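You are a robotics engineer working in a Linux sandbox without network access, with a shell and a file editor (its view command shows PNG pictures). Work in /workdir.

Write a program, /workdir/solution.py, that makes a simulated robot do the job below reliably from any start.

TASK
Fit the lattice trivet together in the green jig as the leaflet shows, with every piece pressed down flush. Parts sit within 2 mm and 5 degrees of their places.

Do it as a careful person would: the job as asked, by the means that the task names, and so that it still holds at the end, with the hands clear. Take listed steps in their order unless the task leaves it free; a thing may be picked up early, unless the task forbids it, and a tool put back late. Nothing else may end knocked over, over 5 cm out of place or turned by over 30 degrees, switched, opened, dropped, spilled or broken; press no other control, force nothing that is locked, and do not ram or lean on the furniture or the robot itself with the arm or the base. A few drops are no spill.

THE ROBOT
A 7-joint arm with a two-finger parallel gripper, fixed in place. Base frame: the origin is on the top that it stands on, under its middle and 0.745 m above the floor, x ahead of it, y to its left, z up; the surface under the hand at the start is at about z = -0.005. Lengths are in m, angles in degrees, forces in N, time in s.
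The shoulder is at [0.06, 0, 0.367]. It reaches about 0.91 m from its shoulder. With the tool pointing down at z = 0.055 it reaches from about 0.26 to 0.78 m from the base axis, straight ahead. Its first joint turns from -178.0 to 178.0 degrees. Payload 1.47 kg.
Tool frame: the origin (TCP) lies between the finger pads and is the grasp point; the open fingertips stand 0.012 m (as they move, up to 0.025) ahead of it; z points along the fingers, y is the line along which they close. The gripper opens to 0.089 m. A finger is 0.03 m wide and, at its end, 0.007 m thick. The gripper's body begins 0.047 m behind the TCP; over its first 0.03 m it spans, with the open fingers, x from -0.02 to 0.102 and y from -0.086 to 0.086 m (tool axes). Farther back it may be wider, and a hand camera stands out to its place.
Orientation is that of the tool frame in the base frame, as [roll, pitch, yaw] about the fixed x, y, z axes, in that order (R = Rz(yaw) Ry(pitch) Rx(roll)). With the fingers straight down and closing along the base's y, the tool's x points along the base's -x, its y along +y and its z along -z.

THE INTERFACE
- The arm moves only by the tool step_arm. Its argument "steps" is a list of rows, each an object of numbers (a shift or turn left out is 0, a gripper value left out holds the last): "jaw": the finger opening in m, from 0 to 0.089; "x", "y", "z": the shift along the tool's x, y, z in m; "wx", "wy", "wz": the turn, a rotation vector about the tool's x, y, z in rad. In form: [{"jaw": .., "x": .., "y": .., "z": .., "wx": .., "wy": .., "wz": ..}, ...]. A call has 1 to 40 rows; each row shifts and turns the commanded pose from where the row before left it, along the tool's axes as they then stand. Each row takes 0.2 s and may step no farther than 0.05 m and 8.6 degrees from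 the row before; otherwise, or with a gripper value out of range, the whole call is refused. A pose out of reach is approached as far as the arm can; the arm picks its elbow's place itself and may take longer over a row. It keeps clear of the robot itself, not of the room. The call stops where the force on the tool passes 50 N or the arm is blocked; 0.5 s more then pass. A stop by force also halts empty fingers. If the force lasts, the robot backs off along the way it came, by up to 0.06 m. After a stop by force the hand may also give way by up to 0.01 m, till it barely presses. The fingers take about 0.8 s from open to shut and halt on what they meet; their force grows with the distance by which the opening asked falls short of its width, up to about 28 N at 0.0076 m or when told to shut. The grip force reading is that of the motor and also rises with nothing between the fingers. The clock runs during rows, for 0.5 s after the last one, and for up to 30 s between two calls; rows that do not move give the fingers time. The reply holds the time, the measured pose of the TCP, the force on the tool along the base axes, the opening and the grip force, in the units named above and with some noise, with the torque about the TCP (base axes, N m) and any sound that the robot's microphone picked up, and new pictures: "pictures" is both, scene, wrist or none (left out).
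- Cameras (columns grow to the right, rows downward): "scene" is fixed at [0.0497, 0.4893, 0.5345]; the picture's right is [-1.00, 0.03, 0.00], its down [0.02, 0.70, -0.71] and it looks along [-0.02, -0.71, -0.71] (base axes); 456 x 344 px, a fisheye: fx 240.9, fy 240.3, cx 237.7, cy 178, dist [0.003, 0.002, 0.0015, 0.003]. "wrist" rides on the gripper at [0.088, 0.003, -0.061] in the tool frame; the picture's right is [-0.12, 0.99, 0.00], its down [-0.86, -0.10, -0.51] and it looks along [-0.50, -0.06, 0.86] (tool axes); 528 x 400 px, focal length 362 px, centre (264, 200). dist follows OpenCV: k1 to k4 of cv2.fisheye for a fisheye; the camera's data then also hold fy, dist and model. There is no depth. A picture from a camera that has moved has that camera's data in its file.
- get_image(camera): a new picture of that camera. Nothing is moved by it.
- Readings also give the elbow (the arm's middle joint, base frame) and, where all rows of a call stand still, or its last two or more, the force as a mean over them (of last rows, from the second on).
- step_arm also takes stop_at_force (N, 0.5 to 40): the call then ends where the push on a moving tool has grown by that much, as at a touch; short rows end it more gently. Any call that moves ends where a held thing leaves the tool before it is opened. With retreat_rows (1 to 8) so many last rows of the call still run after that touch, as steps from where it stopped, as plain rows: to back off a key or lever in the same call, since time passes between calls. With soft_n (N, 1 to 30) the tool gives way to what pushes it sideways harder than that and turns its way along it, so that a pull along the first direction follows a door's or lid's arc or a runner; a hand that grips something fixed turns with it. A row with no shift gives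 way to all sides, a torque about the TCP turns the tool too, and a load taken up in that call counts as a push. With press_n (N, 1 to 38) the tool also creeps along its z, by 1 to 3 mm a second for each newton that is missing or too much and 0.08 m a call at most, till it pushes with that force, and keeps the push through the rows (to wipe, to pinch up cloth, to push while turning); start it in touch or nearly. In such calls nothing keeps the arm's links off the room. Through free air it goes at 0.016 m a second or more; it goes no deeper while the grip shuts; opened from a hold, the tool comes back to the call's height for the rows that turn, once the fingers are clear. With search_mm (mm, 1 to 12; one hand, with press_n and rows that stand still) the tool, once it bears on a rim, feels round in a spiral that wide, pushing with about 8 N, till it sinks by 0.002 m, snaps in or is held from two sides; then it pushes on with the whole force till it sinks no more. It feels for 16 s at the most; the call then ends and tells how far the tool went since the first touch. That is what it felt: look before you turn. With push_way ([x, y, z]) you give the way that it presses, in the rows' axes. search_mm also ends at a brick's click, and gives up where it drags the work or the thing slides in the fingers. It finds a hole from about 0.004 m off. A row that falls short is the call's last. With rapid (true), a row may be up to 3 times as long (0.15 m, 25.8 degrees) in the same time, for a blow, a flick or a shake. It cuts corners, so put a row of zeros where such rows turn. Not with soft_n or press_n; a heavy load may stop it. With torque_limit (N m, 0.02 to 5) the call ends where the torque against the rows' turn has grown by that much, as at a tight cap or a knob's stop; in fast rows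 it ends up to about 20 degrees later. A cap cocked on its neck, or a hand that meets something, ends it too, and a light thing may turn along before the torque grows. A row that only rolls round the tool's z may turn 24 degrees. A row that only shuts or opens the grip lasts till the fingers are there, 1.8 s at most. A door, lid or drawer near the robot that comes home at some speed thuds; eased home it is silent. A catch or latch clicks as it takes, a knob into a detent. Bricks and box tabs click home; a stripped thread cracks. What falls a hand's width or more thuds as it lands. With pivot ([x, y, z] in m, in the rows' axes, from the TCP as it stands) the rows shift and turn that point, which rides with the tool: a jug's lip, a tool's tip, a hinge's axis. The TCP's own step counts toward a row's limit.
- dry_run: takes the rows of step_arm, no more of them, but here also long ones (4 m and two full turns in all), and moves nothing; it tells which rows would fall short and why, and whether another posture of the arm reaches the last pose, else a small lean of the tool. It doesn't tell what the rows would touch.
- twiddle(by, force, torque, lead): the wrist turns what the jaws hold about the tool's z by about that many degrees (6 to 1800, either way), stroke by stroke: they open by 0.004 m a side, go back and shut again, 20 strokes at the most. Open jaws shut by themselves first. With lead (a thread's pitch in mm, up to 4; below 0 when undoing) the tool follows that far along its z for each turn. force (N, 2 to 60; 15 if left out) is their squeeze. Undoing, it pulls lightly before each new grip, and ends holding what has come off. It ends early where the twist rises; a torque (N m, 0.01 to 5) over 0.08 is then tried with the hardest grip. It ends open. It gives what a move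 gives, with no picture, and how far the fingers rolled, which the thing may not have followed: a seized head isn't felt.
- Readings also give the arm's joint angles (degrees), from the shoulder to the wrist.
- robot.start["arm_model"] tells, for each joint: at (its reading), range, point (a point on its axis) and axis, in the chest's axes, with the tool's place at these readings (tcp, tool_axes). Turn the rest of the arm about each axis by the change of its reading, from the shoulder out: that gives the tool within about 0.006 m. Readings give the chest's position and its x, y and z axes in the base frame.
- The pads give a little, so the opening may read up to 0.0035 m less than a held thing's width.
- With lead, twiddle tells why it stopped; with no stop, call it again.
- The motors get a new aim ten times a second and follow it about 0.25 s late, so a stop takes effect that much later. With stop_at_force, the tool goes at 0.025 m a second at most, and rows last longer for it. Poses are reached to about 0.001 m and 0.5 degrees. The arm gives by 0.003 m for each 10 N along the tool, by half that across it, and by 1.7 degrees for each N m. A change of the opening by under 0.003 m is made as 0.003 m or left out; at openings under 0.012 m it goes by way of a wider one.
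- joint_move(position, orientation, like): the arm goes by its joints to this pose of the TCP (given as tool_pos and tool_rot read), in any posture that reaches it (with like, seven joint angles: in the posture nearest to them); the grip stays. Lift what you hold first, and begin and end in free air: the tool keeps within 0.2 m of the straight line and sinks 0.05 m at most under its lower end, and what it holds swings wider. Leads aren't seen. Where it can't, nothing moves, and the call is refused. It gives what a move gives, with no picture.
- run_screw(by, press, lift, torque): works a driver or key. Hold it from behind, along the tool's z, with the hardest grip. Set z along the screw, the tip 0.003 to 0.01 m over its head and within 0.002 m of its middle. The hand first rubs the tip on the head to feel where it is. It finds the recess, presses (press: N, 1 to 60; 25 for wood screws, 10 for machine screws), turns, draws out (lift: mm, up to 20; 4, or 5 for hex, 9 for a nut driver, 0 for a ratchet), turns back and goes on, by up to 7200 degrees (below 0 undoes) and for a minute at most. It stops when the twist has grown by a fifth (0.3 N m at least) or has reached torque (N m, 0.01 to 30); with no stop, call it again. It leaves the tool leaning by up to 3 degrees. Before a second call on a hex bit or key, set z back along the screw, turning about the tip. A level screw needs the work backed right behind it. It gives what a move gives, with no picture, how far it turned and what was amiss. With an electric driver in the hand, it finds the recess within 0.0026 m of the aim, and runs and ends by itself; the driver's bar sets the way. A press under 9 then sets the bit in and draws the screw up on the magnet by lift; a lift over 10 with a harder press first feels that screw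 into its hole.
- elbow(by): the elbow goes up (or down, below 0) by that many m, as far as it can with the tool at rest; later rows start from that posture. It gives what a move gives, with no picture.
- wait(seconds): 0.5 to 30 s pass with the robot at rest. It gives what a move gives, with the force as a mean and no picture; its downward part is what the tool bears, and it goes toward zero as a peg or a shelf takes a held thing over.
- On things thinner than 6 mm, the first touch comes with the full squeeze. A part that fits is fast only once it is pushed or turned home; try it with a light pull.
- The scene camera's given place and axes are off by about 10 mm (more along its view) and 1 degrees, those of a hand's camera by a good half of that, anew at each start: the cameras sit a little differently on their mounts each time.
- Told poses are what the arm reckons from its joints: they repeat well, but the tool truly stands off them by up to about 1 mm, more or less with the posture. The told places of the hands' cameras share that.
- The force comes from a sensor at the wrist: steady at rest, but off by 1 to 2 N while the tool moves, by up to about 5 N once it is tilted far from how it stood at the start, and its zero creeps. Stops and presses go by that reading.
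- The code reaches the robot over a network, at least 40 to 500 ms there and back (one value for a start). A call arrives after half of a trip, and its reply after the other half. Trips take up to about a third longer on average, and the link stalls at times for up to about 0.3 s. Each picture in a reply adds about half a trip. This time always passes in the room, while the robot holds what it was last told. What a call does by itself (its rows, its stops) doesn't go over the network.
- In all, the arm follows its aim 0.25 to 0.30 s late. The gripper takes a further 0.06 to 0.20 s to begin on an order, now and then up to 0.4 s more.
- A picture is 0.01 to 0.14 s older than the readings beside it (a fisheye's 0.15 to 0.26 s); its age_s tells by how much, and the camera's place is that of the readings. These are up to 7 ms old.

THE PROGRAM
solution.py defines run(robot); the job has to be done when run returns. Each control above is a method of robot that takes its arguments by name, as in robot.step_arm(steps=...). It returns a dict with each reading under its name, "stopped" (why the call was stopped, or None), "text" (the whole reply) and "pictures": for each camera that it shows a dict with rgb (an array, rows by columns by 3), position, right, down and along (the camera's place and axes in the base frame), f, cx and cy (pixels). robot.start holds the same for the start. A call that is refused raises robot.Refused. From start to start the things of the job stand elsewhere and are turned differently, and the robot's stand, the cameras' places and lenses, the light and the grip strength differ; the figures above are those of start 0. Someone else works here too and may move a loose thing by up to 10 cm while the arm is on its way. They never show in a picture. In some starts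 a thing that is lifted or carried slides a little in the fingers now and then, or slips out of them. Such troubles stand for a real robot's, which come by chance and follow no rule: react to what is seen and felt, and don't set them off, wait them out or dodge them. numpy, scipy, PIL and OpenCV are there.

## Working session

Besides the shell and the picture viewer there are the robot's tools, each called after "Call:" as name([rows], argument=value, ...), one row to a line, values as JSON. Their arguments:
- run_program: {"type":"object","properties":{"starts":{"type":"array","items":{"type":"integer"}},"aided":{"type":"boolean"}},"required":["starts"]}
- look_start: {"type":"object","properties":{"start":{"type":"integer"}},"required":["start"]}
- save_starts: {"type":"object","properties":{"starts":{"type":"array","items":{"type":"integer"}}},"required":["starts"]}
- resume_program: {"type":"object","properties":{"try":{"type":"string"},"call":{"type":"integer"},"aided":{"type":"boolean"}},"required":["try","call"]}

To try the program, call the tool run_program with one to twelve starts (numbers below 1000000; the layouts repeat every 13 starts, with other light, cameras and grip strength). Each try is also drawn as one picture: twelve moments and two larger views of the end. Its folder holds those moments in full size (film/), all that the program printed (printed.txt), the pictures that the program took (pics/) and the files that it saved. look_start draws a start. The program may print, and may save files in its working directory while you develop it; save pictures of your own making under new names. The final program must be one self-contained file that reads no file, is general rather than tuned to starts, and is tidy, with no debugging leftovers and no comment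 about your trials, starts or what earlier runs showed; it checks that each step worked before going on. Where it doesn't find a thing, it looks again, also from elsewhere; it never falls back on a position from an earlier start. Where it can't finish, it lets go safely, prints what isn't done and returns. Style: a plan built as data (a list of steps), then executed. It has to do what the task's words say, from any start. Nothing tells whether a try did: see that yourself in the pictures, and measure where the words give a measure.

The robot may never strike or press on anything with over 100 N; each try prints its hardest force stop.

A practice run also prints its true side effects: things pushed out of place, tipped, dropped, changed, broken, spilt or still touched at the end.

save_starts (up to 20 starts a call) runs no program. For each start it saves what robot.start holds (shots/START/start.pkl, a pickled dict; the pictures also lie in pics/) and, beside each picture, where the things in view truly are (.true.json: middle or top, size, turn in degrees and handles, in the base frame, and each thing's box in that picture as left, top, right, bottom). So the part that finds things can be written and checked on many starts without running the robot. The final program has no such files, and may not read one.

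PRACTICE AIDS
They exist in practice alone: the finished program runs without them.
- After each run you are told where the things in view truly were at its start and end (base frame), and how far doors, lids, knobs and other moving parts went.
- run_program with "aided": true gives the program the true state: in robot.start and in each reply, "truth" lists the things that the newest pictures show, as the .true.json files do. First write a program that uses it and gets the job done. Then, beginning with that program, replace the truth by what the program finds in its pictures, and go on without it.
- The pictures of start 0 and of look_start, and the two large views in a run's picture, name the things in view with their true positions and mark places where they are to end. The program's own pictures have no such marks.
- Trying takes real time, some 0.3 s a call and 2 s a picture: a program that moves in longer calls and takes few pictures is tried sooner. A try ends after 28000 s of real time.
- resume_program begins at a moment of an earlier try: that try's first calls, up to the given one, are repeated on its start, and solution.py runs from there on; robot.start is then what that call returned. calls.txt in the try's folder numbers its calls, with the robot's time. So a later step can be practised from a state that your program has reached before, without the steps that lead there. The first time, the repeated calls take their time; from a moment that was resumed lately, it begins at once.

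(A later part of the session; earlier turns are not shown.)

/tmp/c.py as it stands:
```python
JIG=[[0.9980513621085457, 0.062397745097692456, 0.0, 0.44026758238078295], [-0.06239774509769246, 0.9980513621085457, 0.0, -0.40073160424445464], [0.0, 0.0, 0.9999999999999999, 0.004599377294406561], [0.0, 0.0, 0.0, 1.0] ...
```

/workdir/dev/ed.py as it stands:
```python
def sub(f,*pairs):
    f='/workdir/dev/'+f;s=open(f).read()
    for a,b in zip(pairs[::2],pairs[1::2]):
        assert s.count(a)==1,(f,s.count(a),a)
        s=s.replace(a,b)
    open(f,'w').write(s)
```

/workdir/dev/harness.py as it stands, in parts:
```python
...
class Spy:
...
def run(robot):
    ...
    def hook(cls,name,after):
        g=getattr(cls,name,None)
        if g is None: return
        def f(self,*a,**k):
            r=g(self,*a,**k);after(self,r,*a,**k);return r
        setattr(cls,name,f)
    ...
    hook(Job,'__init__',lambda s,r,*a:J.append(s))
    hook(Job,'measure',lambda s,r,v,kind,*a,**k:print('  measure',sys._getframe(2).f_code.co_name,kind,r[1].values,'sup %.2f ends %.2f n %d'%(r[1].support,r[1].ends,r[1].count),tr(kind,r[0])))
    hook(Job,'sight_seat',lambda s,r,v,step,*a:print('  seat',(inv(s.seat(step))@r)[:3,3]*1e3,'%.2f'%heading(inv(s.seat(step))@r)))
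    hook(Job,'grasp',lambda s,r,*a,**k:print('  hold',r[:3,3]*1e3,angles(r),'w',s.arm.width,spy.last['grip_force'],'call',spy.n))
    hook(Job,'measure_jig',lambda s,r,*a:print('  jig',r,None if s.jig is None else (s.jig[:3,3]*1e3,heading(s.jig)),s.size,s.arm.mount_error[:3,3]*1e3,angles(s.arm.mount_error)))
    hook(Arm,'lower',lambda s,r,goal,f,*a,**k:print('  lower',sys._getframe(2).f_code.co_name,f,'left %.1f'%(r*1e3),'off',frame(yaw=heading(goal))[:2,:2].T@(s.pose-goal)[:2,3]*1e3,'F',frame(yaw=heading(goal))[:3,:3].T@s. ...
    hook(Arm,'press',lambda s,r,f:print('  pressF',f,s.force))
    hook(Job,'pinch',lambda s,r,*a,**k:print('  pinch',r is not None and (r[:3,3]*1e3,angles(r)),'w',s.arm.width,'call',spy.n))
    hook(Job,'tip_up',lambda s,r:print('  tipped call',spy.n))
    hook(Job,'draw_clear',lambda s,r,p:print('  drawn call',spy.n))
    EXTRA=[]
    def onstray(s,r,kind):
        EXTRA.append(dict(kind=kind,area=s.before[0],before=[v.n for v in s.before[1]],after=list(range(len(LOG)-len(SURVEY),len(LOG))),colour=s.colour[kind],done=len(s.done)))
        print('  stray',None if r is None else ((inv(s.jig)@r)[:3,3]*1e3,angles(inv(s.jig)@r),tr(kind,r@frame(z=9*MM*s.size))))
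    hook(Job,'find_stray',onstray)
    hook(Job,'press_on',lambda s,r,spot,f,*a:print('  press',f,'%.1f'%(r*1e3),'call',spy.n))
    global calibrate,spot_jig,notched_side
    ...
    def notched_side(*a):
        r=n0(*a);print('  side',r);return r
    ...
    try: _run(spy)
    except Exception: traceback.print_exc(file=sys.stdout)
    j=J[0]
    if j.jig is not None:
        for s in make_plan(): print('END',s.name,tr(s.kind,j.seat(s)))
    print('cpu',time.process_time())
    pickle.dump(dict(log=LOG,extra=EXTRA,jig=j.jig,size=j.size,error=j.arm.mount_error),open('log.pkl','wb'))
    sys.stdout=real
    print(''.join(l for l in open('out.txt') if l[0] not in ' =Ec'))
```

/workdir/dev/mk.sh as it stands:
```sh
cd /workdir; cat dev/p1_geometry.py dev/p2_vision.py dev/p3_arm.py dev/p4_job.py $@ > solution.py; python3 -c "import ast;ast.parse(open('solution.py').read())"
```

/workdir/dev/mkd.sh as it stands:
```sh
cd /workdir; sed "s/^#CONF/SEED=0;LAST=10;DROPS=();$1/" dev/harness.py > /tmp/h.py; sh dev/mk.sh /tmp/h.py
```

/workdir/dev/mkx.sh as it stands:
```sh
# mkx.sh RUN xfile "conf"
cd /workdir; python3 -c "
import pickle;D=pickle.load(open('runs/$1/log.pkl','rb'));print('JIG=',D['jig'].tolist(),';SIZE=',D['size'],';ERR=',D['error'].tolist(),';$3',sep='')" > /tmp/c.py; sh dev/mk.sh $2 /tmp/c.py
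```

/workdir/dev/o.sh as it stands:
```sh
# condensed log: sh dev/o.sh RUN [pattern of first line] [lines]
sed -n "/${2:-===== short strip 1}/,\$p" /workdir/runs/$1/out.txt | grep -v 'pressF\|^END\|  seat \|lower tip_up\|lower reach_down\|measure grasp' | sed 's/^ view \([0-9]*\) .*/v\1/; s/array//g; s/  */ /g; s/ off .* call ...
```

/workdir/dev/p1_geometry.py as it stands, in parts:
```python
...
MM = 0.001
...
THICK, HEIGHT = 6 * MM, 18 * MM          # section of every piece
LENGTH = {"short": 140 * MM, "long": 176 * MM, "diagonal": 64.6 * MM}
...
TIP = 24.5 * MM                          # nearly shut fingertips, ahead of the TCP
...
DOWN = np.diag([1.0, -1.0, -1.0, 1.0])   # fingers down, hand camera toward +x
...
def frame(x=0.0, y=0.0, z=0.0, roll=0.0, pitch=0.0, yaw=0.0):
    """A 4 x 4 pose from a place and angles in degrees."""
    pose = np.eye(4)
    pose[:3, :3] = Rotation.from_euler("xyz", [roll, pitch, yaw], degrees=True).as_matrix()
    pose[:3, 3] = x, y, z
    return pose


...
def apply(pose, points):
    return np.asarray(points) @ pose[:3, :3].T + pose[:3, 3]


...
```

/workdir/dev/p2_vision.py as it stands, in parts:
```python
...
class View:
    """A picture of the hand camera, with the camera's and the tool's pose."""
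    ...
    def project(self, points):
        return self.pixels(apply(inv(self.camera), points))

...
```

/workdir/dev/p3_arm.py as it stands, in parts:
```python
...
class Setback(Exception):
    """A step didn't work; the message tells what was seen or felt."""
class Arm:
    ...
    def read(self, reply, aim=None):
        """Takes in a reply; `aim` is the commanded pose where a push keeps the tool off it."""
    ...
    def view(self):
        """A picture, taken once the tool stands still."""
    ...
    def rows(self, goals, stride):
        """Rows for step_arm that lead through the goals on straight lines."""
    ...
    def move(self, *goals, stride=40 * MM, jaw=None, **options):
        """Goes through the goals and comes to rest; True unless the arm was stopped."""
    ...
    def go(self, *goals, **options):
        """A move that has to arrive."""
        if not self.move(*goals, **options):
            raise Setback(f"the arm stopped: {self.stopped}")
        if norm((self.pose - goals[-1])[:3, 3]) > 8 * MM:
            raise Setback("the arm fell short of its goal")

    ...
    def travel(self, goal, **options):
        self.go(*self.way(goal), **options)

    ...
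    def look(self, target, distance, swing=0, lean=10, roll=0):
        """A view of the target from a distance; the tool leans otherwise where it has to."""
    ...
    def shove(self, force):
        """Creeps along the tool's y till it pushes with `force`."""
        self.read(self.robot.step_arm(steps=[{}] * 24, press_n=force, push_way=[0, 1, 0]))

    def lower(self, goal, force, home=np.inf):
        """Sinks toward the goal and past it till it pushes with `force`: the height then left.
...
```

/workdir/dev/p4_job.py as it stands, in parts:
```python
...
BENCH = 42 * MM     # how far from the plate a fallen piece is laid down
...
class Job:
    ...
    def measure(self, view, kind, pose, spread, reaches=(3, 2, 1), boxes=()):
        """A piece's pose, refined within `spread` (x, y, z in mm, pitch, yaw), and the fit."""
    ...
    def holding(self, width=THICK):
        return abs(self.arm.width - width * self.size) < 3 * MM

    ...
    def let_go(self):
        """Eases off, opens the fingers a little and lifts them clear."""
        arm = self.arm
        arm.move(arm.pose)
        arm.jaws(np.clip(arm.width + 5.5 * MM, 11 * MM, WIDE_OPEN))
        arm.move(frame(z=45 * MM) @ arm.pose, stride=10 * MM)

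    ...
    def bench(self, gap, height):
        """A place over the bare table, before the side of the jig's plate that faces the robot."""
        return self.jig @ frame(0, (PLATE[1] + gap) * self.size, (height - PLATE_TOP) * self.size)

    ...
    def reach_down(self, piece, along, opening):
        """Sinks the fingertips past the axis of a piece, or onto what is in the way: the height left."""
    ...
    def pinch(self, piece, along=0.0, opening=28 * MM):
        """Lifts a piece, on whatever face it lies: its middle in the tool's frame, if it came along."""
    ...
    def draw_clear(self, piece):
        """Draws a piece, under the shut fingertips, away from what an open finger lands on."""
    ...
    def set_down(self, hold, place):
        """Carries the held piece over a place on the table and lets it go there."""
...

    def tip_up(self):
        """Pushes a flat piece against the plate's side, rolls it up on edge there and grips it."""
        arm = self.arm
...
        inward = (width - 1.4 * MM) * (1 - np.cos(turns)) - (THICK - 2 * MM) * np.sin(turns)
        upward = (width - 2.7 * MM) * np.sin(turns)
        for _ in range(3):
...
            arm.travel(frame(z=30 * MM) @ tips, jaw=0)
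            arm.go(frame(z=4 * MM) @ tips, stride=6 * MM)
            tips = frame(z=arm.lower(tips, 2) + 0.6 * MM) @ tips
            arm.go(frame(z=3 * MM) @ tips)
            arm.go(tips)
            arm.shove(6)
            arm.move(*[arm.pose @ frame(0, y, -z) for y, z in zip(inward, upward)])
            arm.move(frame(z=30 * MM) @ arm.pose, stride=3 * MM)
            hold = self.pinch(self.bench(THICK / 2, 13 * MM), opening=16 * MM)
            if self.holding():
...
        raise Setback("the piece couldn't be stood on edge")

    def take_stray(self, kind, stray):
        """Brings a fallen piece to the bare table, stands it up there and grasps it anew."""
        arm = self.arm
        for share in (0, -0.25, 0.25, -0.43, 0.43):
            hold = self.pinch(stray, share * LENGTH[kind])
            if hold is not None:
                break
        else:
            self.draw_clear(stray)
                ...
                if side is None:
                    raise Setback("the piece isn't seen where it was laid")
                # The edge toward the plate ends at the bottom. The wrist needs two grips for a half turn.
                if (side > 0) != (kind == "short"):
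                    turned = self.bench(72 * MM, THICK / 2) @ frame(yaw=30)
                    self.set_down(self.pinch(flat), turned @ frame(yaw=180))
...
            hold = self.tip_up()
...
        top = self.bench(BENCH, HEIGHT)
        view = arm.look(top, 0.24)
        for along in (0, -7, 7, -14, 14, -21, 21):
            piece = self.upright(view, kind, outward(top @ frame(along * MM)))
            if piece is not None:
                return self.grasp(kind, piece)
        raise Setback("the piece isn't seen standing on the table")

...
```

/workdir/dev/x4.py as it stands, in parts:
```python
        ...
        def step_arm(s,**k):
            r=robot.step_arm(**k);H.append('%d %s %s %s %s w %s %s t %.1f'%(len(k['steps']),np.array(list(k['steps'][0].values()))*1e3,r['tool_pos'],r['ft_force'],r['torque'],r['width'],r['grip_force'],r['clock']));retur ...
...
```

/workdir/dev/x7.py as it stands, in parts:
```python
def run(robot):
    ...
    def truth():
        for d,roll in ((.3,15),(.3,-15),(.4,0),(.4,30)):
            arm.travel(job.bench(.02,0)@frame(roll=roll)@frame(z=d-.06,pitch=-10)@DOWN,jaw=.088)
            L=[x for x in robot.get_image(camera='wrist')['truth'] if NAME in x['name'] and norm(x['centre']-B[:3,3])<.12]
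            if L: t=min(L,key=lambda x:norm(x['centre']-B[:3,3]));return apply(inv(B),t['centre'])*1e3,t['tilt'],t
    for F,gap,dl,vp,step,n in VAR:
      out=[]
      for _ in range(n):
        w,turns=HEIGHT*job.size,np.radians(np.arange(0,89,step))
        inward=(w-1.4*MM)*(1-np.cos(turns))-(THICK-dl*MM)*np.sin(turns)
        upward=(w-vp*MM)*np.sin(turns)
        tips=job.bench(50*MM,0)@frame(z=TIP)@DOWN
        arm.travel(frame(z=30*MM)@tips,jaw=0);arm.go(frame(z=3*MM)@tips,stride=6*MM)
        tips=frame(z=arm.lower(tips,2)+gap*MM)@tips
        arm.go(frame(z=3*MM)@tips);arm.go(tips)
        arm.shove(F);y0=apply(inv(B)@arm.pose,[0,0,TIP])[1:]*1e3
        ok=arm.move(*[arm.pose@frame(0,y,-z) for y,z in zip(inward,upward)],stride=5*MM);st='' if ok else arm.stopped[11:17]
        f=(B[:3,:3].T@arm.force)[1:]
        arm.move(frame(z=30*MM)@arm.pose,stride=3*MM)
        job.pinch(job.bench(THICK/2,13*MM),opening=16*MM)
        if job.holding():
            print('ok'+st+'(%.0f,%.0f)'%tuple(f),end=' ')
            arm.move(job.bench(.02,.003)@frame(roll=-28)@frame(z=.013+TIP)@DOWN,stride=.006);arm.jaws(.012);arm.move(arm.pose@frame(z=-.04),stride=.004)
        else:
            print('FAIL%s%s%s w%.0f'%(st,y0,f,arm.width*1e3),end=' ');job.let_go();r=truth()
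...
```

```bash
cd /workdir && cat > dev/x9.py <<'E'


def run(robot):
    np.set_printoptions(suppress=True,precision=1,linewidth=200)
    robot.start['pictures']=robot.get_image(camera='wrist')['pictures']
    job=Job(robot);arm=job.arm;job.jig=np.array(JIG);job.size=SIZE;arm.mount_error=np.array(ERR)
    B=job.bench(0,0);job.let_go();ims=[]
    def snap(at,h=60):
        v=arm.view() if h>60 else View(robot.get_image(camera='wrist')['pictures']['wrist'],0,arm.mount,arm.mount_error)
        x,y=v.project(at[:3,3]).astype(int);im=cv2.copyMakeBorder(v.rgb,200,200,200,200,0)[y+200-h:y+200+h,x+200-h:x+200+h]
        ims.append(cv2.resize((im/255)**.6*255,(300,300),interpolation=cv2.INTER_CUBIC)[...,::-1])
    flat=job.bench(.03,.003)
    arm.look(flat,.14,lean=0);snap(flat,100);arm.look(flat,.14,lean=10,roll=-25);snap(flat,100)
    for F,gap in ((5,.5),(5,1.5)):
        w,turns=HEIGHT*job.size,np.radians(np.arange(0,89,4))
        inward=(w-1.4*MM)*(1-np.cos(turns))-(THICK-3*MM)*np.sin(turns)
        upward=(w-2.7*MM)*np.sin(turns)
        tips=job.bench(55*MM,0)@frame(x=-.012*np.sign(1),z=TIP)@DOWN
        arm.travel(frame(z=30*MM)@tips,jaw=0);arm.go(frame(z=3*MM)@tips,stride=6*MM)
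        tips=frame(z=arm.lower(tips,2)+gap*MM)@tips
        arm.go(frame(z=3*MM)@tips);arm.go(tips)
        arm.shove(F);p0=arm.pose
        for k,(y,z) in enumerate(zip(inward,upward)):
            q=p0@frame(0,y,-z);arm.read(robot.step_arm(steps=arm.rows([q],5*MM)),q)
            print('%d:(%.1f,%.1f)%.0f/%.0f'%(4*k,*apply(inv(B)@arm.pose,[0,0,TIP])[1:]*1e3,*(B[:3,:3].T@arm.force)[1:]),end=' ')
            if k in (0,3,6,9,12): snap(job.bench(.012,.006)@frame(x=.02))
        print();arm.move(frame(z=30*MM)@arm.pose,stride=3*MM)
    cv2.imwrite('mm.png',np.vstack([np.hstack(ims[i:i+4]) for i in (0,4,8)]))
E
sh dev/mkx.sh 033_start1 dev/x9.py pass
```

```text
(no output)
```

Call:
resume_program(try="033_start1", call=569)

```text
start 1: the program ran to its end; ended at 1113 s after 90 calls; force stops 0; side effects: none; picture: runs/037_start1/film.png
truly, at the start (base frame, m): short trivet strip middle [0.649, -0.16, 0.012], turned 166.0 degrees; long trivet strip middle [0.742, -0.436, 0.012], turned -33.0 degrees; short trivet strip middle [0.638, -0.204, 0.012], turned 166.0 degrees; long trivet strip middle [0.717, -0.474, 0.012], turned -33.0 degrees; short trivet strip middle [0.627, -0.249, 0.012], turned 166.0 degrees; long trivet strip middle [0.692, -0.513, 0.012], turned -33.0 degrees; pale diagonal middle [0.263, -0.15, 0.012], turned -10.0 degrees; pale diagonal middle [0.255, -0.195, 0.012], turned -10.0 degrees; pale diagonal middle [0.247, -0.24, 0.012], turned -10.0 degrees; pale diagonal middle [0.24, -0.286, 0.012], turned -10.0 degrees; short strip holder middle [0.638, -0.204, 0.0], turned 166.0 degrees; diagonal holder middle [0.251, -0.218, 0.0], turned 170.0 degrees
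truly, at the end (base frame, m): short trivet strip middle [0.388, -0.398, 0.014], turned 87.0 degrees; long trivet strip middle [0.441, -0.401, 0.014], turned 177.0 degrees; short trivet strip middle [0.441, -0.401, 0.014], turned 87.0 degrees; long trivet strip middle [0.438, -0.454, 0.014], turned -3.0 degrees; short trivet strip middle [0.494, -0.404, 0.014], turned 87.0 degrees; long trivet strip middle [0.444, -0.348, 0.014], turned -3.0 degrees; pale diagonal middle [0.45, -0.289, -0.005], turned -4.0 degrees; pale diagonal middle [0.255, -0.195, 0.012], turned -10.0 degrees; pale diagonal middle [0.247, -0.24, 0.012], turned -10.0 degrees; pale diagonal middle [0.24, -0.286, 0.012], turned -10.0 degrees; diagonal holder middle [0.251, -0.218, 0.0], turned 170.0 degrees; short strip holder middle [0.638, -0.204, 0.0], turned 166.0 degrees; leaflet middle [0.354, -0.611, 0.116], turned 179.0 degrees; long strip holder middle [0.726, -0.448, 0.0], turned 146.0 degrees; worn sleeve middle [-0.008, -0.316, 0.03], turned 160.0 degrees
0:(26.4,-0.0)4/2 4:(26.4,0.1)4/-0 8:(26.6,1.3)3/-1 12:(26.4,1.9)5/-0 16:(26.5,4.3)4/-0 20:(26.5,4.3)4/-0 24:(26.1,5.4)5/0 28:(25.9,6.6)5/1 32:(25.6,8.1)4/1 36:(25.0,9.5)4/2 40:(21.2,10.4)0/-1 44:(20.4,11.3)0/-0 48:(20.4,12.5)0/-0 52:(19.3,12.4)0/-0 56:(18.2,13.5)0/-0 60:(17.3,14.4)-0/-0 64:(16.4,14.2)0/-0 68:(15.5,15.3)0/-0 72:(14.1,15.2)0/-0 76:(14.1,15.1)0/-0 80:(12.6,16.1)0/-0 84:(11.6,15.8)0/-0 88:(10.4,15.8)0/0 
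0:(26.3,0.8)5/-0 4:(26.2,1.7)5/-0 8:(26.4,2.9)4/-0 12:(26.3,3.6)5/-0 16:(26.1,5.0)4/0 20:(26.1,6.2)5/0 24:(25.6,7.5)4/1 28:(25.3,8.2)4/1 32:(24.9,9.5)5/1 36:(20.8,10.4)-0/-0 40:(20.8,11.3)-0/-0 44:(19.9,12.5)0/-0 48:(18.8,13.0)0/0 52:(17.8,14.2)0/-0 56:(18.1,14.1)0/-0 60:(16.6,15.1)0/-0 64:(15.7,15.1)-0/-0 68:(14.5,16.1)0/0 72:(13.5,16.0)0/-0 76:(12.4,17.1)0/-0 80:(11.3,16.9)0/-0 84:(10.4,16.9)0/-0 88:(9.6,17.0)0/-0 
[ WARN:0@59.735] global loadsave.cpp:1063 imwrite_ Unsupported depth image for selected encoder is fallbacked to CV_8U.
```

View /workdir/runs/037_start1/mm.png

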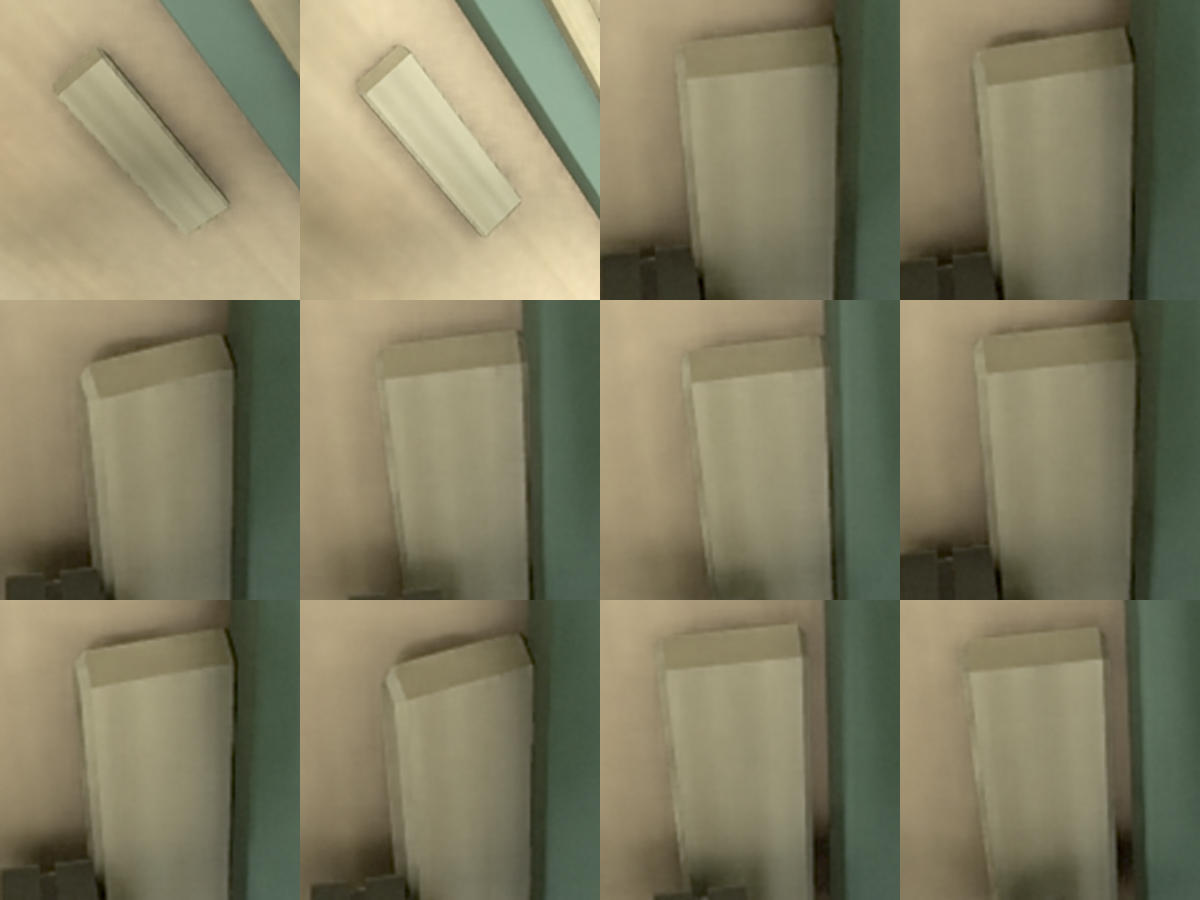

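```bash
cd /workdir && sed -i 's/stride=5\*MM);st=/stride=40*MM);st=/; s/np.radians(np.arange(0,89,step))/np.radians(np.arange(step,91,step))/' dev/x7.py && sh dev/mkx.sh 033_start1 dev/x7.py 'NAME=\"pale\";VAR=[(4,.3,2,2.7,15,4),(4,.3,2,2.7,30,4),(4,.3,4,4.5,15,4),(3,0,4,5.5,22.5,4)]'
```

```text
(no output)
```

Call:
resume_program(try="033_start1", call=569, aided=true)

```text
start 1: the program ran to its end; ended at 1756 s after 352 calls; force stops 2, the hardest at 69 N; side effects: none; picture: runs/038_start1/film.png
truly, at the start (base frame, m): short trivet strip middle [0.649, -0.16, 0.012], turned 166.0 degrees; long trivet strip middle [0.742, -0.436, 0.012], turned -33.0 degrees; short trivet strip middle [0.638, -0.204, 0.012], turned 166.0 degrees; long trivet strip middle [0.717, -0.474, 0.012], turned -33.0 degrees; short trivet strip middle [0.627, -0.249, 0.012], turned 166.0 degrees; long trivet strip middle [0.692, -0.513, 0.012], turned -33.0 degrees; pale diagonal middle [0.263, -0.15, 0.012], turned -10.0 degrees; pale diagonal middle [0.255, -0.195, 0.012], turned -10.0 degrees; pale diagonal middle [0.247, -0.24, 0.012], turned -10.0 degrees; pale diagonal middle [0.24, -0.286, 0.012], turned -10.0 degrees; short strip holder middle [0.638, -0.204, 0.0], turned 166.0 degrees; diagonal holder middle [0.251, -0.218, 0.0], turned 170.0 degrees
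truly, at the end (base frame, m): short trivet strip middle [0.388, -0.398, 0.014], turned 87.0 degrees; long trivet strip middle [0.441, -0.401, 0.014], turned 177.0 degrees; short trivet strip middle [0.441, -0.401, 0.014], turned 87.0 degrees; long trivet strip middle [0.438, -0.454, 0.014], turned -3.0 degrees; short trivet strip middle [0.494, -0.404, 0.014], turned 87.0 degrees; long trivet strip middle [0.444, -0.348, 0.014], turned -3.0 degrees; pale diagonal middle [0.457, -0.289, -0.005], turned -4.0 degrees; pale diagonal middle [0.255, -0.195, 0.012], turned -10.0 degrees; pale diagonal middle [0.247, -0.24, 0.012], turned -10.0 degrees; pale diagonal middle [0.24, -0.286, 0.012], turned -10.0 degrees; leaflet middle [0.354, -0.611, 0.116], turned 179.0 degrees; diagonal holder middle [0.251, -0.218, 0.0], turned 170.0 degrees; short strip holder middle [0.638, -0.204, 0.0], turned 166.0 degrees; long strip holder middle [0.726, -0.448, 0.0], turned 146.0 degrees
FAIL[26.3 -0.2][ 0.5 -0.1] w0 [ 1.9 11.5  2.6] 90 FAIL[26.3 -0.2][ 0.2 -0.4] w0 [-0.1 11.4  2.6] 90 FAIL[26.4  0.6][-0.  -0.2] w0 [-4.1 11.1  2.6] 90 FAIL[26.3 -0. ][ 0.1 -0.3] w0 [-4.1 11.1  2.6] 90 <- 4 0.3 2 2.7 15
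FAIL[26.1  0.1][-0.  -0.3] w0 [ 0.7 14.4  2.6] 90 FAIL[26.2 -0.1][ 0.1 -0.2] w0 [ 0.9 11.4  2.6] 90 FAIL[26.3  0.2][-0.1 -0.2] w0 [ 1.9 12.5  2.6] 90 FAIL[26.2 -0. ][ 0.1 -0.5] w0 [ 3.8 13.6  2.6] 90 <- 4 0.3 2 2.7 30
FAIL[26.4 -0. ][-0.  -0.2] w0 [ 4.  10.6  2.6] 90 FAIL[26.2  0.1][-0.  -0.8] w0 [ 3.8 13.6  2.6] 90 FAIL[26.4  0.1][ 0.1 -0.8] w0 [ 2.9 11.6  2.6] 90 FAIL[26.3 -0.2][ 0.6 -0.4] w0 [ 3.  10.6  2.6] 90 <- 4 0.3 4 4.5 15
FAIL[27.8 -0.3][ 0.6 -0.2] w0 [ 6.  10.7  2.6] 90 FAIL[26.3 -0.2][ 0.  -0.4] w0 [ 5.9 11.7  2.6] 90 FAILrow 5:[26.3 -0.1][0.4 0. ] w0 [ 9.9 12.   2.6] 90 FAIL[26.4 -0.1][6.5 4.7] w0 [ 9.7 15.   2.6] 90 <- 3 0 4 5.5 22.5
```

```bash
cd /workdir && cat > dev/x10.py <<'E'


def run(robot):
    np.set_printoptions(suppress=True,precision=1,linewidth=200)
    robot.start['pictures']=robot.get_image(camera='wrist')['pictures']
    job=Job(robot);arm=job.arm;job.jig=np.array(JIG);job.size=SIZE;arm.mount_error=np.array(ERR)
    B=job.bench(0,0);job.let_go()
    for yaw,jaw in ((0,0),(0,.028),(-90,0)):
      print('yaw',yaw,jaw)
      for h in (11,9,7,6,5,4,2.5,1):
        tips=job.bench(36*MM,0)@frame(x=.075,z=TIP+h*MM,yaw=yaw)@DOWN
        arm.travel(frame(z=10*MM)@tips,jaw=jaw);arm.go(tips,stride=6*MM)
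        arm.read(robot.step_arm(steps=[{}]*18,press_n=4,push_way=list(-tips[:3,:3].T@B[:3,1])))
        y,z=apply(inv(B)@arm.pose,[0,0,TIP])[1:]*1e3
        print('up %.1f thick %.1f'%(12*SIZE-z,y-(arm.width*500 if jaw else 0)),(B[:3,:3].T@arm.force)[1:],end='; ')
        arm.go(tips)
      print()
E
sh dev/mkx.sh 033_start1 dev/x10.py pass
```

```text
(no output)
```

Call:
resume_program(try="033_start1", call=569)

```text
start 1: the program ran to its end; ended at 1249 s after 100 calls; force stops 0; side effects: none; picture: runs/039_start1/film.png
truly, at the start (base frame, m): short trivet strip middle [0.649, -0.16, 0.012], turned 166.0 degrees; long trivet strip middle [0.742, -0.436, 0.012], turned -33.0 degrees; short trivet strip middle [0.638, -0.204, 0.012], turned 166.0 degrees; long trivet strip middle [0.717, -0.474, 0.012], turned -33.0 degrees; short trivet strip middle [0.627, -0.249, 0.012], turned 166.0 degrees; long trivet strip middle [0.692, -0.513, 0.012], turned -33.0 degrees; pale diagonal middle [0.263, -0.15, 0.012], turned -10.0 degrees; pale diagonal middle [0.255, -0.195, 0.012], turned -10.0 degrees; pale diagonal middle [0.247, -0.24, 0.012], turned -10.0 degrees; pale diagonal middle [0.24, -0.286, 0.012], turned -10.0 degrees; short strip holder middle [0.638, -0.204, 0.0], turned 166.0 degrees; diagonal holder middle [0.251, -0.218, 0.0], turned 170.0 degrees
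truly, at the end (base frame, m): short trivet strip middle [0.388, -0.398, 0.014], turned 87.0 degrees; long trivet strip middle [0.441, -0.401, 0.014], turned 177.0 degrees; short trivet strip middle [0.441, -0.401, 0.014], turned 87.0 degrees; long trivet strip middle [0.438, -0.454, 0.014], turned -3.0 degrees; short trivet strip middle [0.494, -0.404, 0.014], turned 87.0 degrees; long trivet strip middle [0.444, -0.348, 0.014], turned -3.0 degrees; pale diagonal middle [0.449, -0.272, -0.005], turned -4.0 degrees; pale diagonal middle [0.255, -0.195, 0.012], turned -10.0 degrees; pale diagonal middle [0.247, -0.24, 0.012], turned -10.0 degrees; pale diagonal middle [0.24, -0.286, 0.012], turned -10.0 degrees; short strip holder middle [0.638, -0.204, 0.0], turned 166.0 degrees; long strip holder middle [0.726, -0.448, 0.0], turned 146.0 degrees; diagonal holder middle [0.251, -0.218, 0.0], turned 170.0 degrees; leaflet middle [0.354, -0.611, 0.116], turned 179.0 degrees
yaw 0 0
up 1.6 thick 8.1 [5.3 2.4]; up 3.9 thick 8.2 [ 4.1 -0.5]; up 6.0 thick 8.1 [5.2 1.4]; up 6.4 thick 8.4 [5.  1.6]; up 7.1 thick 8.7 [5.4 2.6]; up 7.6 thick 9.0 [4.3 2.4]; up 9.6 thick 14.9 [3.4 1. ]; up 10.8 thick 14.9 [3.6 0.9]; 
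yaw 0 0.028
up 0.1 thick 0.3 [0.9 2.6]; up 3.4 thick 3.3 [ 2.6 -0.8]; up 6.0 thick 3.8 [ 2.8 -1.7]; up 6.7 thick 2.7 [2.6 0. ]; up 6.6 thick 2.9 [2.1 0.2]; up 8.3 thick 9.4 [2.7 0.3]; up 9.6 thick 9.6 [2.9 0.1]; up 11.2 thick 11.5 [3.2 0.9]; 
yaw -90 0
up 1.4 thick 16.6 [3.3 1.2]; up 3.3 thick 16.8 [3.  1.1]; up 5.6 thick 16.8 [3.6 0.8]; up 6.4 thick 16.9 [4.2 1.7]; up 7.7 thick 16.8 [ 3.5 -0.2]; up 8.6 thick 16.9 [3.2 0.9]; up 10.0 thick 16.6 [ 4.1 -0.2]; up 11.2 thick 16.8 [4.5 1.3];
```

```bash
cd /workdir && python3 - <<'E'
exec(open('/workdir/dev/ed.py').read())
s=open('dev/p4_job.py').read()
a=s.index("    def tip_up(self");b=s.index("        self.set_down(hold, self.bench(BENCH, HEIGHT / 2))")
new='''    def turn_notches(self, kind):
        """Lays a flat strip so that its lower edge is toward the plate; a half turn takes two grips."""
        flat = self.bench(BENCH, THICK / 2)
        side = notched_side(self.arm.look(flat, 0.24, lean=20), kind, self.size, self.bench(BENCH, THICK))
        if side is None:
            raise Setback("the piece isn't seen where it was laid")
        if (side > 0) != (kind == "short"):
            turned = self.bench(72 * MM, THICK / 2) @ frame(yaw=30)
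            self.set_down(self.pinch(flat), turned @ frame(yaw=180))
            self.set_down(self.pinch(turned), flat)

    def roll_up(self):
        """Pushes a flat strip against the plate's side and rolls it up on edge with the fingertips."""
        arm = self.arm
        width, turns = HEIGHT * self.size, np.radians(np.arange(0, 89, 4))
        inward = (width - 1.4 * MM) * (1 - np.cos(turns)) - (THICK - 1.6 * MM) * np.sin(turns)
        upward = (width - 2.4 * MM) * np.sin(turns)
        tips = self.bench(BENCH + 26 * MM, 0) @ frame(z=TIP) @ DOWN
        arm.travel(frame(z=30 * MM) @ tips, jaw=0)
        arm.go(frame(z=4 * MM) @ tips, stride=6 * MM)
        tips = frame(z=arm.lower(tips, 2) + 0.8 * MM) @ tips
        arm.go(frame(z=3 * MM) @ tips)
        arm.go(tips)
        arm.shove(5.5)
        arm.move(*[arm.pose @ frame(0, y, -z) for y, z in zip(inward, upward)], stop_at_force=15)
        arm.move(frame(z=30 * MM) @ arm.pose, stride=3 * MM)

    def lean_up(self):
        """Takes a flat diagonal by its ends, turns it nearly upright and leans it on the plate's side."""
        arm = self.arm
        length = LENGTH["diagonal"]
        self.reach_down(self.bench(BENCH - 6 * MM, 0) @ frame(yaw=-90), 0.0, length * self.size + 14 * MM)
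        arm.lower(frame(z=-6 * MM) @ arm.pose, 2)
        arm.move(frame(z=3.5 * MM) @ arm.pose)
        arm.jaws(0)
        hold = inv(arm.pose) @ self.bench(BENCH, THICK / 2) if self.holding(length) else None
        self.set_down(hold, self.bench(THICK, HEIGHT / 2) @ frame(roll=-68))

    def take_stray(self, kind, stray):
        """Brings a fallen piece to the bare table, stands it up there and grasps it anew."""
        arm = self.arm
        for share in (0, -0.25, 0.25, -0.43, 0.43):
            hold = self.pinch(stray, share * LENGTH[kind])
            if hold is not None:
                break
        else:
            self.draw_clear(stray)
            raise Setback("the fingers found no hold where the piece lay")
        if self.holding(HEIGHT):
            self.set_down(hold, self.bench(BENCH, THICK / 2))
            hold = self.stand_up(kind)
'''
new=new.replace('''    def take_stray(''','''    def stand_up(self, kind):
        """Puts the piece that lies flat before the plate on edge, and lifts it by its faces."""
        if kind != "diagonal":
            self.turn_notches(kind)
        for put_on_edge in [self.lean_up] if kind == "diagonal" else [self.roll_up] * 3:
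            put_on_edge()
            hold = self.pinch(self.bench(THICK / 2, 13 * MM), opening=18 * MM)
            if self.holding():
                return hold @ frame(z=-4 * MM)
        raise Setback("the piece couldn't be stood on edge")

    def take_stray(''')
open('dev/p4_job.py','w').write(s[:a]+new+s[b:])
sub('harness.py',"hook(Job,'tip_up',lambda s,r:","hook(Job,'stand_up',lambda s,r,k:")
E
sed -i 's/lower tip_up/lower roll_up/' dev/o.sh
cat > dev/x11.py <<'E'


def run(robot):
    np.set_printoptions(suppress=True,precision=1,linewidth=200)
    robot.start['pictures']=robot.get_image(camera='wrist')['pictures']
    job=Job(robot);arm=job.arm;job.jig=np.array(JIG);job.size=SIZE;arm.mount_error=np.array(ERR)
    B=job.bench(0,0);job.let_go()
    jw=arm.jaws
    def jaws(o):
        jw(o);print(' jaws %.0f'%(o*1e3),arm.width,(inv(B)@arm.pose)[:3,3]*1e3,arm.force,arm.joints)
        if o>.06: robot.get_image(camera='scene');robot.get_image(camera='wrist')
    arm.jaws=jaws
    job.set_down(job.pinch(job.bench(.03,.003),opening=.024),job.bench(BENCH,THICK/2))
    h=job.stand_up('diagonal')
    job.set_down(h,job.bench(BENCH,HEIGHT/2));top=job.bench(BENCH,HEIGHT);v=arm.look(top,.24)
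    print(job.measure(v,'diagonal',top,(3,2,.3,0,2),(5,3,2,1))[1])
E
sed -i 's/    job.set_down(job.pinch(job.bench(.03,.003),opening=.024),job.bench(BENCH,THICK\/2))/    job.set_down(frame(z=TIP)@DOWN,job.bench(BENCH,THICK\/2))/; s/B=job.bench(0,0);job.let_go()/B=job.bench(0,0)/' dev/x11.py
sh dev/mkx.sh 033_start1 dev/x11.py pass
```

```text
(no output)
```

Call:
resume_program(try="033_start1", call=557)

```text
start 1: the program ran to its end; ended at 1088 s after 67 calls; force stops 2, the hardest at 50 N; side effects: none; picture: runs/040_start1/film.png
truly, at the start (base frame, m): short trivet strip middle [0.649, -0.16, 0.012], turned 166.0 degrees; long trivet strip middle [0.742, -0.436, 0.012], turned -33.0 degrees; short trivet strip middle [0.638, -0.204, 0.012], turned 166.0 degrees; long trivet strip middle [0.717, -0.474, 0.012], turned -33.0 degrees; short trivet strip middle [0.627, -0.249, 0.012], turned 166.0 degrees; long trivet strip middle [0.692, -0.513, 0.012], turned -33.0 degrees; pale diagonal middle [0.263, -0.15, 0.012], turned -10.0 degrees; pale diagonal middle [0.255, -0.195, 0.012], turned -10.0 degrees; pale diagonal middle [0.247, -0.24, 0.012], turned -10.0 degrees; pale diagonal middle [0.24, -0.286, 0.012], turned -10.0 degrees; short strip holder middle [0.638, -0.204, 0.0], turned 166.0 degrees; diagonal holder middle [0.251, -0.218, 0.0], turned 170.0 degrees
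truly, at the end (base frame, m): short trivet strip middle [0.388, -0.398, 0.014], turned 87.0 degrees; long trivet strip middle [0.441, -0.401, 0.014], turned 177.0 degrees; short trivet strip middle [0.441, -0.401, 0.014], turned 87.0 degrees; long trivet strip middle [0.438, -0.454, 0.014], turned -3.0 degrees; short trivet strip middle [0.494, -0.404, 0.014], turned 87.0 degrees; long trivet strip middle [0.444, -0.348, 0.014], turned -3.0 degrees; pale diagonal middle [0.453, -0.268, -0.005], turned -3.0 degrees; pale diagonal middle [0.255, -0.195, 0.012], turned -10.0 degrees; pale diagonal middle [0.247, -0.24, 0.012], turned -10.0 degrees; pale diagonal middle [0.24, -0.286, 0.012], turned -10.0 degrees; diagonal holder middle [0.251, -0.218, 0.0], turned 170.0 degrees; short strip holder middle [0.638, -0.204, 0.0], turned 166.0 degrees; leaflet middle [0.354, -0.611, 0.116], turned 179.0 degrees; long strip holder middle [0.726, -0.448, 0.0], turned 146.0 degrees
 jaws 24 0.0232 [ 1.8 42.8 25.9] [-0.3  0.3 -0.1] [18.5, 56.1, -49.7, 119.5, 70.6, 42.2, -75.9]
 jaws 0 0.0659 [ 0.1 36.3 19.9] [-0.3  0.5  2.1] [23.8, 64.5, -56.7, 118.5, 79.1, 49.5, 10.6]
 jaws 71 0.0715 [ 1.8 20.1 21.5] [-0.2  0.4 -0.4] [63.0, 107.4, -54.7, 121.1, 44.9, 23.1, 87.9]
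 jaws 0 0.0064 [ 0.4  3.1 39.4] [0.3 0.7 2.9] [-51.0, 37.8, 11.6, 121.5, -19.1, 22.3, -21.3]
 jaws 12 0.012 [ 0.7 42.1 39.3] [-0.3  0.3 -0.1] [-46.8, 35.5, 10.9, 126.1, -19.4, 19.7, -16.9]
Fit(values=array([0.5, 1.6, 0. , 0. , 0.8]), doubt=array([0.4, 0.1, 0.3, 0. , 0.3]), support=np.float64(0.3815789473684211), ends=np.float64(0.125), count=76)
```

```bash
cd /workdir && python3 - <<'E'
exec(open('/workdir/dev/ed.py').read())
sub('p4_job.py','''            hold = self.stand_up(kind)
''','''            hold = self.stand_up(kind)
            if kind == "diagonal":
                # The grip by its ends has centred it, and it would hardly stand by itself.
                return hold @ frame(z=HEIGHT * self.size / 2)
''')
sub('harness.py',"if l[0] not in ' =Ec'","if l[0] not in ' =Ec' and 'injected' not in l")
E
sh dev/mkd.sh "DROPS=(1,4,6,7,8,9);ATTEMPTS=6;SEED=1"
```

```text
(no output)
```

Call:
run_program(starts=[3,4,5,8,10], aided=true)

```text
start 3: the program ran to its end; ended at 1588 s after 942 calls; force stops 1, the hardest at 50 N; side effects: none; picture: runs/041_start3/film.png
truly, at the start (base frame, m): short trivet strip middle [0.6, -0.118, 0.018], turned 164.0 degrees; long trivet strip middle [0.678, -0.414, 0.018], turned 6.0 degrees; short trivet strip middle [0.588, -0.16, 0.018], turned 164.0 degrees; long trivet strip middle [0.683, -0.458, 0.018], turned 6.0 degrees; short trivet strip middle [0.576, -0.203, 0.018], turned 164.0 degrees; long trivet strip middle [0.688, -0.502, 0.018], turned 6.0 degrees; pale diagonal middle [0.254, -0.306, 0.018], turned -47.0 degrees; pale diagonal middle [0.222, -0.336, 0.018], turned -47.0 degrees; pale diagonal middle [0.19, -0.367, 0.018], turned -47.0 degrees; pale diagonal middle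 [0.158, -0.397, 0.018], turned -47.0 degrees; short strip holder middle [0.588, -0.16, 0.008], turned 164.0 degrees; diagonal holder middle [0.206, -0.351, 0.008], turned 133.0 degrees
truly, at the end (base frame, m): short trivet strip middle [0.458, -0.393, 0.02], turned -91.0 degrees; long trivet strip middle [0.458, -0.393, 0.02], turned -1.0 degrees; short trivet strip middle [0.408, -0.391, 0.02], turned 89.0 degrees; long trivet strip middle [0.459, -0.342, 0.02], turned -1.0 degrees; short trivet strip middle [0.509, -0.394, 0.02], turned 89.0 degrees; pale diagonal middle [0.486, -0.254, 0.003], turned -4.0 degrees; pale diagonal middle [0.222, -0.336, 0.018], turned -47.0 degrees; pale diagonal middle [0.19, -0.367, 0.018], turned -47.0 degrees; short strip holder middle [0.588, -0.156, 0.008], turned 162.0 degrees; diagonal holder middle [0.206, -0.351, 0.008], turned 133.0 degrees; long strip holder middle [0.683, -0.434, 0.008], turned 176.0 degrees; leaflet middle [0.334, -0.598, 0.127], turned -178.0 degrees
short strip 2: the fingers found no hold where the piece lay
diagonal 1: the fingers didn't get hold of the piece
diagonal 1: the piece couldn't be stood on edge
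diagonal 1: the arm stopped: stopped in row 13: the arm was blocked (arm near the robot's body); the commanded pose is now the measured one
diagonal 1: the fingers found no hold where the piece lay
diagonal 1: the fingers didn't get hold of the piece
Stopped: diagonal 1 couldn't be fitted. Not done: diagonal 1, diagonal 2, diagonal 3, diagonal 4.

start 4: the program ran to its end; ended at 791 s after 520 calls; force stops 0; side effects: none; picture: runs/041_start4/film.png
truly, at the start (base frame, m): short trivet strip middle [0.163, 0.613, 0.017], turned -76.0 degrees; long trivet strip middle [0.406, 0.678, 0.017], turned 77.0 degrees; short trivet strip middle [0.205, 0.623, 0.017], turned -76.0 degrees; long trivet strip middle [0.448, 0.668, 0.017], turned 77.0 degrees; short trivet strip middle [0.247, 0.633, 0.017], turned -76.0 degrees; long trivet strip middle [0.49, 0.658, 0.017], turned 77.0 degrees; pale diagonal middle [0.188, 0.207, 0.017], turned 76.0 degrees; pale diagonal middle [0.23, 0.197, 0.017], turned 76.0 degrees; pale diagonal middle [0.272, 0.187, 0.017], turned 76.0 degrees; pale diagonal middle [0.314, 0.177, 0.017], turned 76.0 degrees; leaflet middle [0.576, 0.354, 0.122], turned -96.0 degrees; diagonal holder middle [0.251, 0.192, 0.007], turned -104.0 degrees; short strip holder middle [0.205, 0.623, 0.007], turned -76.0 degrees; long strip holder middle [0.448, 0.668, 0.007], turned -103.0 degrees
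truly, at the end (base frame, m): short trivet strip middle [0.365, 0.355, 0.019], turned 177.0 degrees; long trivet strip middle [0.406, 0.678, 0.017], turned 77.0 degrees; short trivet strip middle [0.367, 0.405, 0.019], turned 177.0 degrees; long trivet strip middle [0.448, 0.668, 0.017], turned 77.0 degrees; short trivet strip middle [0.247, 0.633, 0.017], turned -76.0 degrees; long trivet strip middle [0.49, 0.658, 0.017], turned 77.0 degrees; pale diagonal middle [0.195, 0.225, 0.017], turned 78.0 degrees; pale diagonal middle [0.241, 0.235, 0.017], turned 77.0 degrees; pale diagonal middle [0.28, 0.2, 0.017], turned 78.0 degrees; pale diagonal middle [0.324, 0.215, 0.017], turned 78.0 degrees; diagonal holder middle [0.256, 0.199, 0.007], turned -102.0 degrees; worn sleeve middle [0.28, -0.054, 0.036], turned -135.0 degrees; leaflet middle [0.576, 0.354, 0.122], turned -96.0 degrees; short strip holder middle [0.205, 0.623, 0.007], turned -76.0 degrees
short strip 3: the arm stopped: stopped in row 6: the held thing left the tool; the commanded pose is now the measured one
short strip 3: the arm didn't sink: None
short strip 3: the arm didn't sink: None
short strip 3: the fingers found no hold where the piece lay
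short strip 3: the fingers found no hold where the piece lay
short strip 3: the fingers found no hold where the piece lay
Stopped: short strip 3 couldn't be fitted. Not done: short strip 3, long strip 1, long strip 2, long strip 3, diagonal 1, diagonal 2, diagonal 3, diagonal 4.

start 5: the program ran to its end; ended at 1348 s after 1061 calls; force stops 0; side effects: none; picture: runs/041_start5/film.png
truly, at the start (base frame, m): short trivet strip middle [0.602, -0.087, 0.014], turned -157.0 degrees; long trivet strip middle [0.729, -0.269, 0.014], turned 3.0 degrees; short trivet strip middle [0.608, -0.132, 0.014], turned -157.0 degrees; long trivet strip middle [0.732, -0.311, 0.014], turned 3.0 degrees; short trivet strip middle [0.635, -0.165, 0.014], turned -157.0 degrees; long trivet strip middle [0.734, -0.354, 0.014], turned 3.0 degrees; pale diagonal middle [0.247, -0.259, 0.014], turned -4.0 degrees; pale diagonal middle [0.244, -0.302, 0.014], turned -4.0 degrees; pale diagonal middle [0.241, -0.344, 0.014], turned -4.0 degrees; short strip holder middle [0.618, -0.126, 0.003], turned -157.0 degrees
truly, at the end (base frame, m): 
diagonal 2: the fingers didn't get hold of the piece
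diagonal 3: the arm fell short of its goal
diagonal 3: the arm fell short of its goal
diagonal 3: the arm fell short of its goal
diagonal 3: the arm fell short of its goal
diagonal 3: the fingers found no hold where the piece lay
Stopped: diagonal 3 couldn't be fitted. Not done: diagonal 3, diagonal 4.

start 8: the program ran to its end; ended at 1549 s after 1152 calls; force stops 2, the hardest at 50 N; side effects: none; picture: runs/041_start8/film.png
truly, at the start (base frame, m): short trivet strip middle [0.731, -0.035, 0.014], turned 171.0 degrees; long trivet strip middle [0.776, -0.272, 0.014], turned -11.0 degrees; short trivet strip middle [0.715, -0.078, 0.014], turned 171.0 degrees; long trivet strip middle [0.767, -0.315, 0.014], turned -11.0 degrees; short trivet strip middle [0.709, -0.121, 0.014], turned 171.0 degrees; long trivet strip middle [0.758, -0.358, 0.014], turned -11.0 degrees; pale diagonal middle [0.277, -0.113, 0.014], turned -14.0 degrees; pale diagonal middle [0.266, -0.156, 0.014], turned -14.0 degrees; pale diagonal middle [0.256, -0.199, 0.014], turned -14.0 degrees; pale diagonal middle [0.245, -0.242, 0.014], turned -14.0 degrees; diagonal holder middle [0.261, -0.177, 0.004], turned 166.0 degrees; short strip holder middle [0.715, -0.078, 0.004], turned 171.0 degrees; leaflet middle [0.455, -0.529, 0.122], turned -173.0 degrees
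truly, at the end (base frame, m): short trivet strip middle [0.57, -0.303, 0.016], turned 97.0 degrees; long trivet strip middle [0.519, -0.309, 0.016], turned 7.0 degrees; short trivet strip middle [0.519, -0.309, 0.016], turned 97.0 degrees; long trivet strip middle [0.525, -0.359, 0.016], turned 7.0 degrees; short trivet strip middle [0.468, -0.315, 0.016], turned 97.0 degrees; long trivet strip middle [0.513, -0.258, 0.016], turned 7.0 degrees; pale diagonal middle [0.51, -0.175, -0.001], turned 6.0 degrees; pale diagonal middle [0.242, -0.24, 0.014], turned -17.0 degrees; short strip holder middle [0.715, -0.078, 0.004], turned 171.0 degrees; diagonal holder middle [0.258, -0.176, 0.004], turned 164.0 degrees; long strip holder middle [0.767, -0.315, 0.004], turned 169.0 degrees; leaflet middle [0.455, -0.529, 0.122], turned -173.0 degrees
diagonal 2: the fingers found no hold where the piece lay
diagonal 3: the fingers didn't get hold of the piece
diagonal 3: the fingers didn't get hold of the piece
diagonal 3: the fingers found no hold where the piece lay
diagonal 3: the fingers didn't get hold of the piece
diagonal 3: the arm stopped: stopped in row 3: the held thing left the tool; the commanded pose is now the measured one
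Stopped: diagonal 3 couldn't be fitted. Not done: diagonal 3, diagonal 4.

start 10: the program ran to its end; ended at 1639 s after 920 calls; force stops 0; side effects: none; picture: runs/041_start10/film.png
truly, at the start (base frame, m): short trivet strip middle [0.612, -0.088, 0.016], turned -150.0 degrees; long trivet strip middle [0.764, -0.341, 0.016], turned -6.0 degrees; short trivet strip middle [0.635, -0.129, 0.016], turned -150.0 degrees; long trivet strip middle [0.759, -0.387, 0.016], turned -6.0 degrees; short trivet strip middle [0.658, -0.169, 0.016], turned -150.0 degrees; long trivet strip middle [0.755, -0.433, 0.016], turned -6.0 degrees; pale diagonal middle [0.317, -0.115, 0.016], turned -4.0 degrees; pale diagonal middle [0.314, -0.161, 0.016], turned -3.0 degrees; pale diagonal middle [0.31, -0.207, 0.016], turned -4.0 degrees; pale diagonal middle [0.307, -0.253, 0.016], turned -4.0 degrees; worn sleeve middle [0.052, -0.276, 0.033], turned -126.0 degrees; diagonal holder middle [0.312, -0.184, 0.005], turned 176.0 degrees; leaflet middle [0.386, -0.545, 0.12], turned 176.0 degrees
truly, at the end (base frame, m): short trivet strip middle [0.441, -0.349, 0.018], turned 92.0 degrees; long trivet strip middle [0.494, -0.347, 0.018], turned 2.0 degrees; short trivet strip middle [0.494, -0.347, 0.018], turned -88.0 degrees; long trivet strip middle [0.496, -0.4, 0.018], turned 2.0 degrees; short trivet strip middle [0.548, -0.345, 0.018], turned 92.0 degrees; long trivet strip middle [0.744, -0.44, 0.0], turned -12.0 degrees; pale diagonal middle [0.317, -0.115, 0.016], turned -4.0 degrees; pale diagonal middle [0.314, -0.161, 0.016], turned -3.0 degrees; pale diagonal middle [0.31, -0.207, 0.016], turned -4.0 degrees; pale diagonal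 middle [0.307, -0.253, 0.016], turned -4.0 degrees; leaflet middle [0.386, -0.545, 0.12], turned 176.0 degrees
long strip 2: the fingers found no hold where the piece lay
long strip 3: no such piece was found
long strip 3: no such piece was found
long strip 3: no such piece was found
long strip 3: no such piece was found
long strip 3: no such piece was found
long strip 3: no such piece was found
Stopped: long strip 3 couldn't be fitted. Not done: long strip 3, diagonal 1, diagonal 2, diagonal 3, diagonal 4.
```

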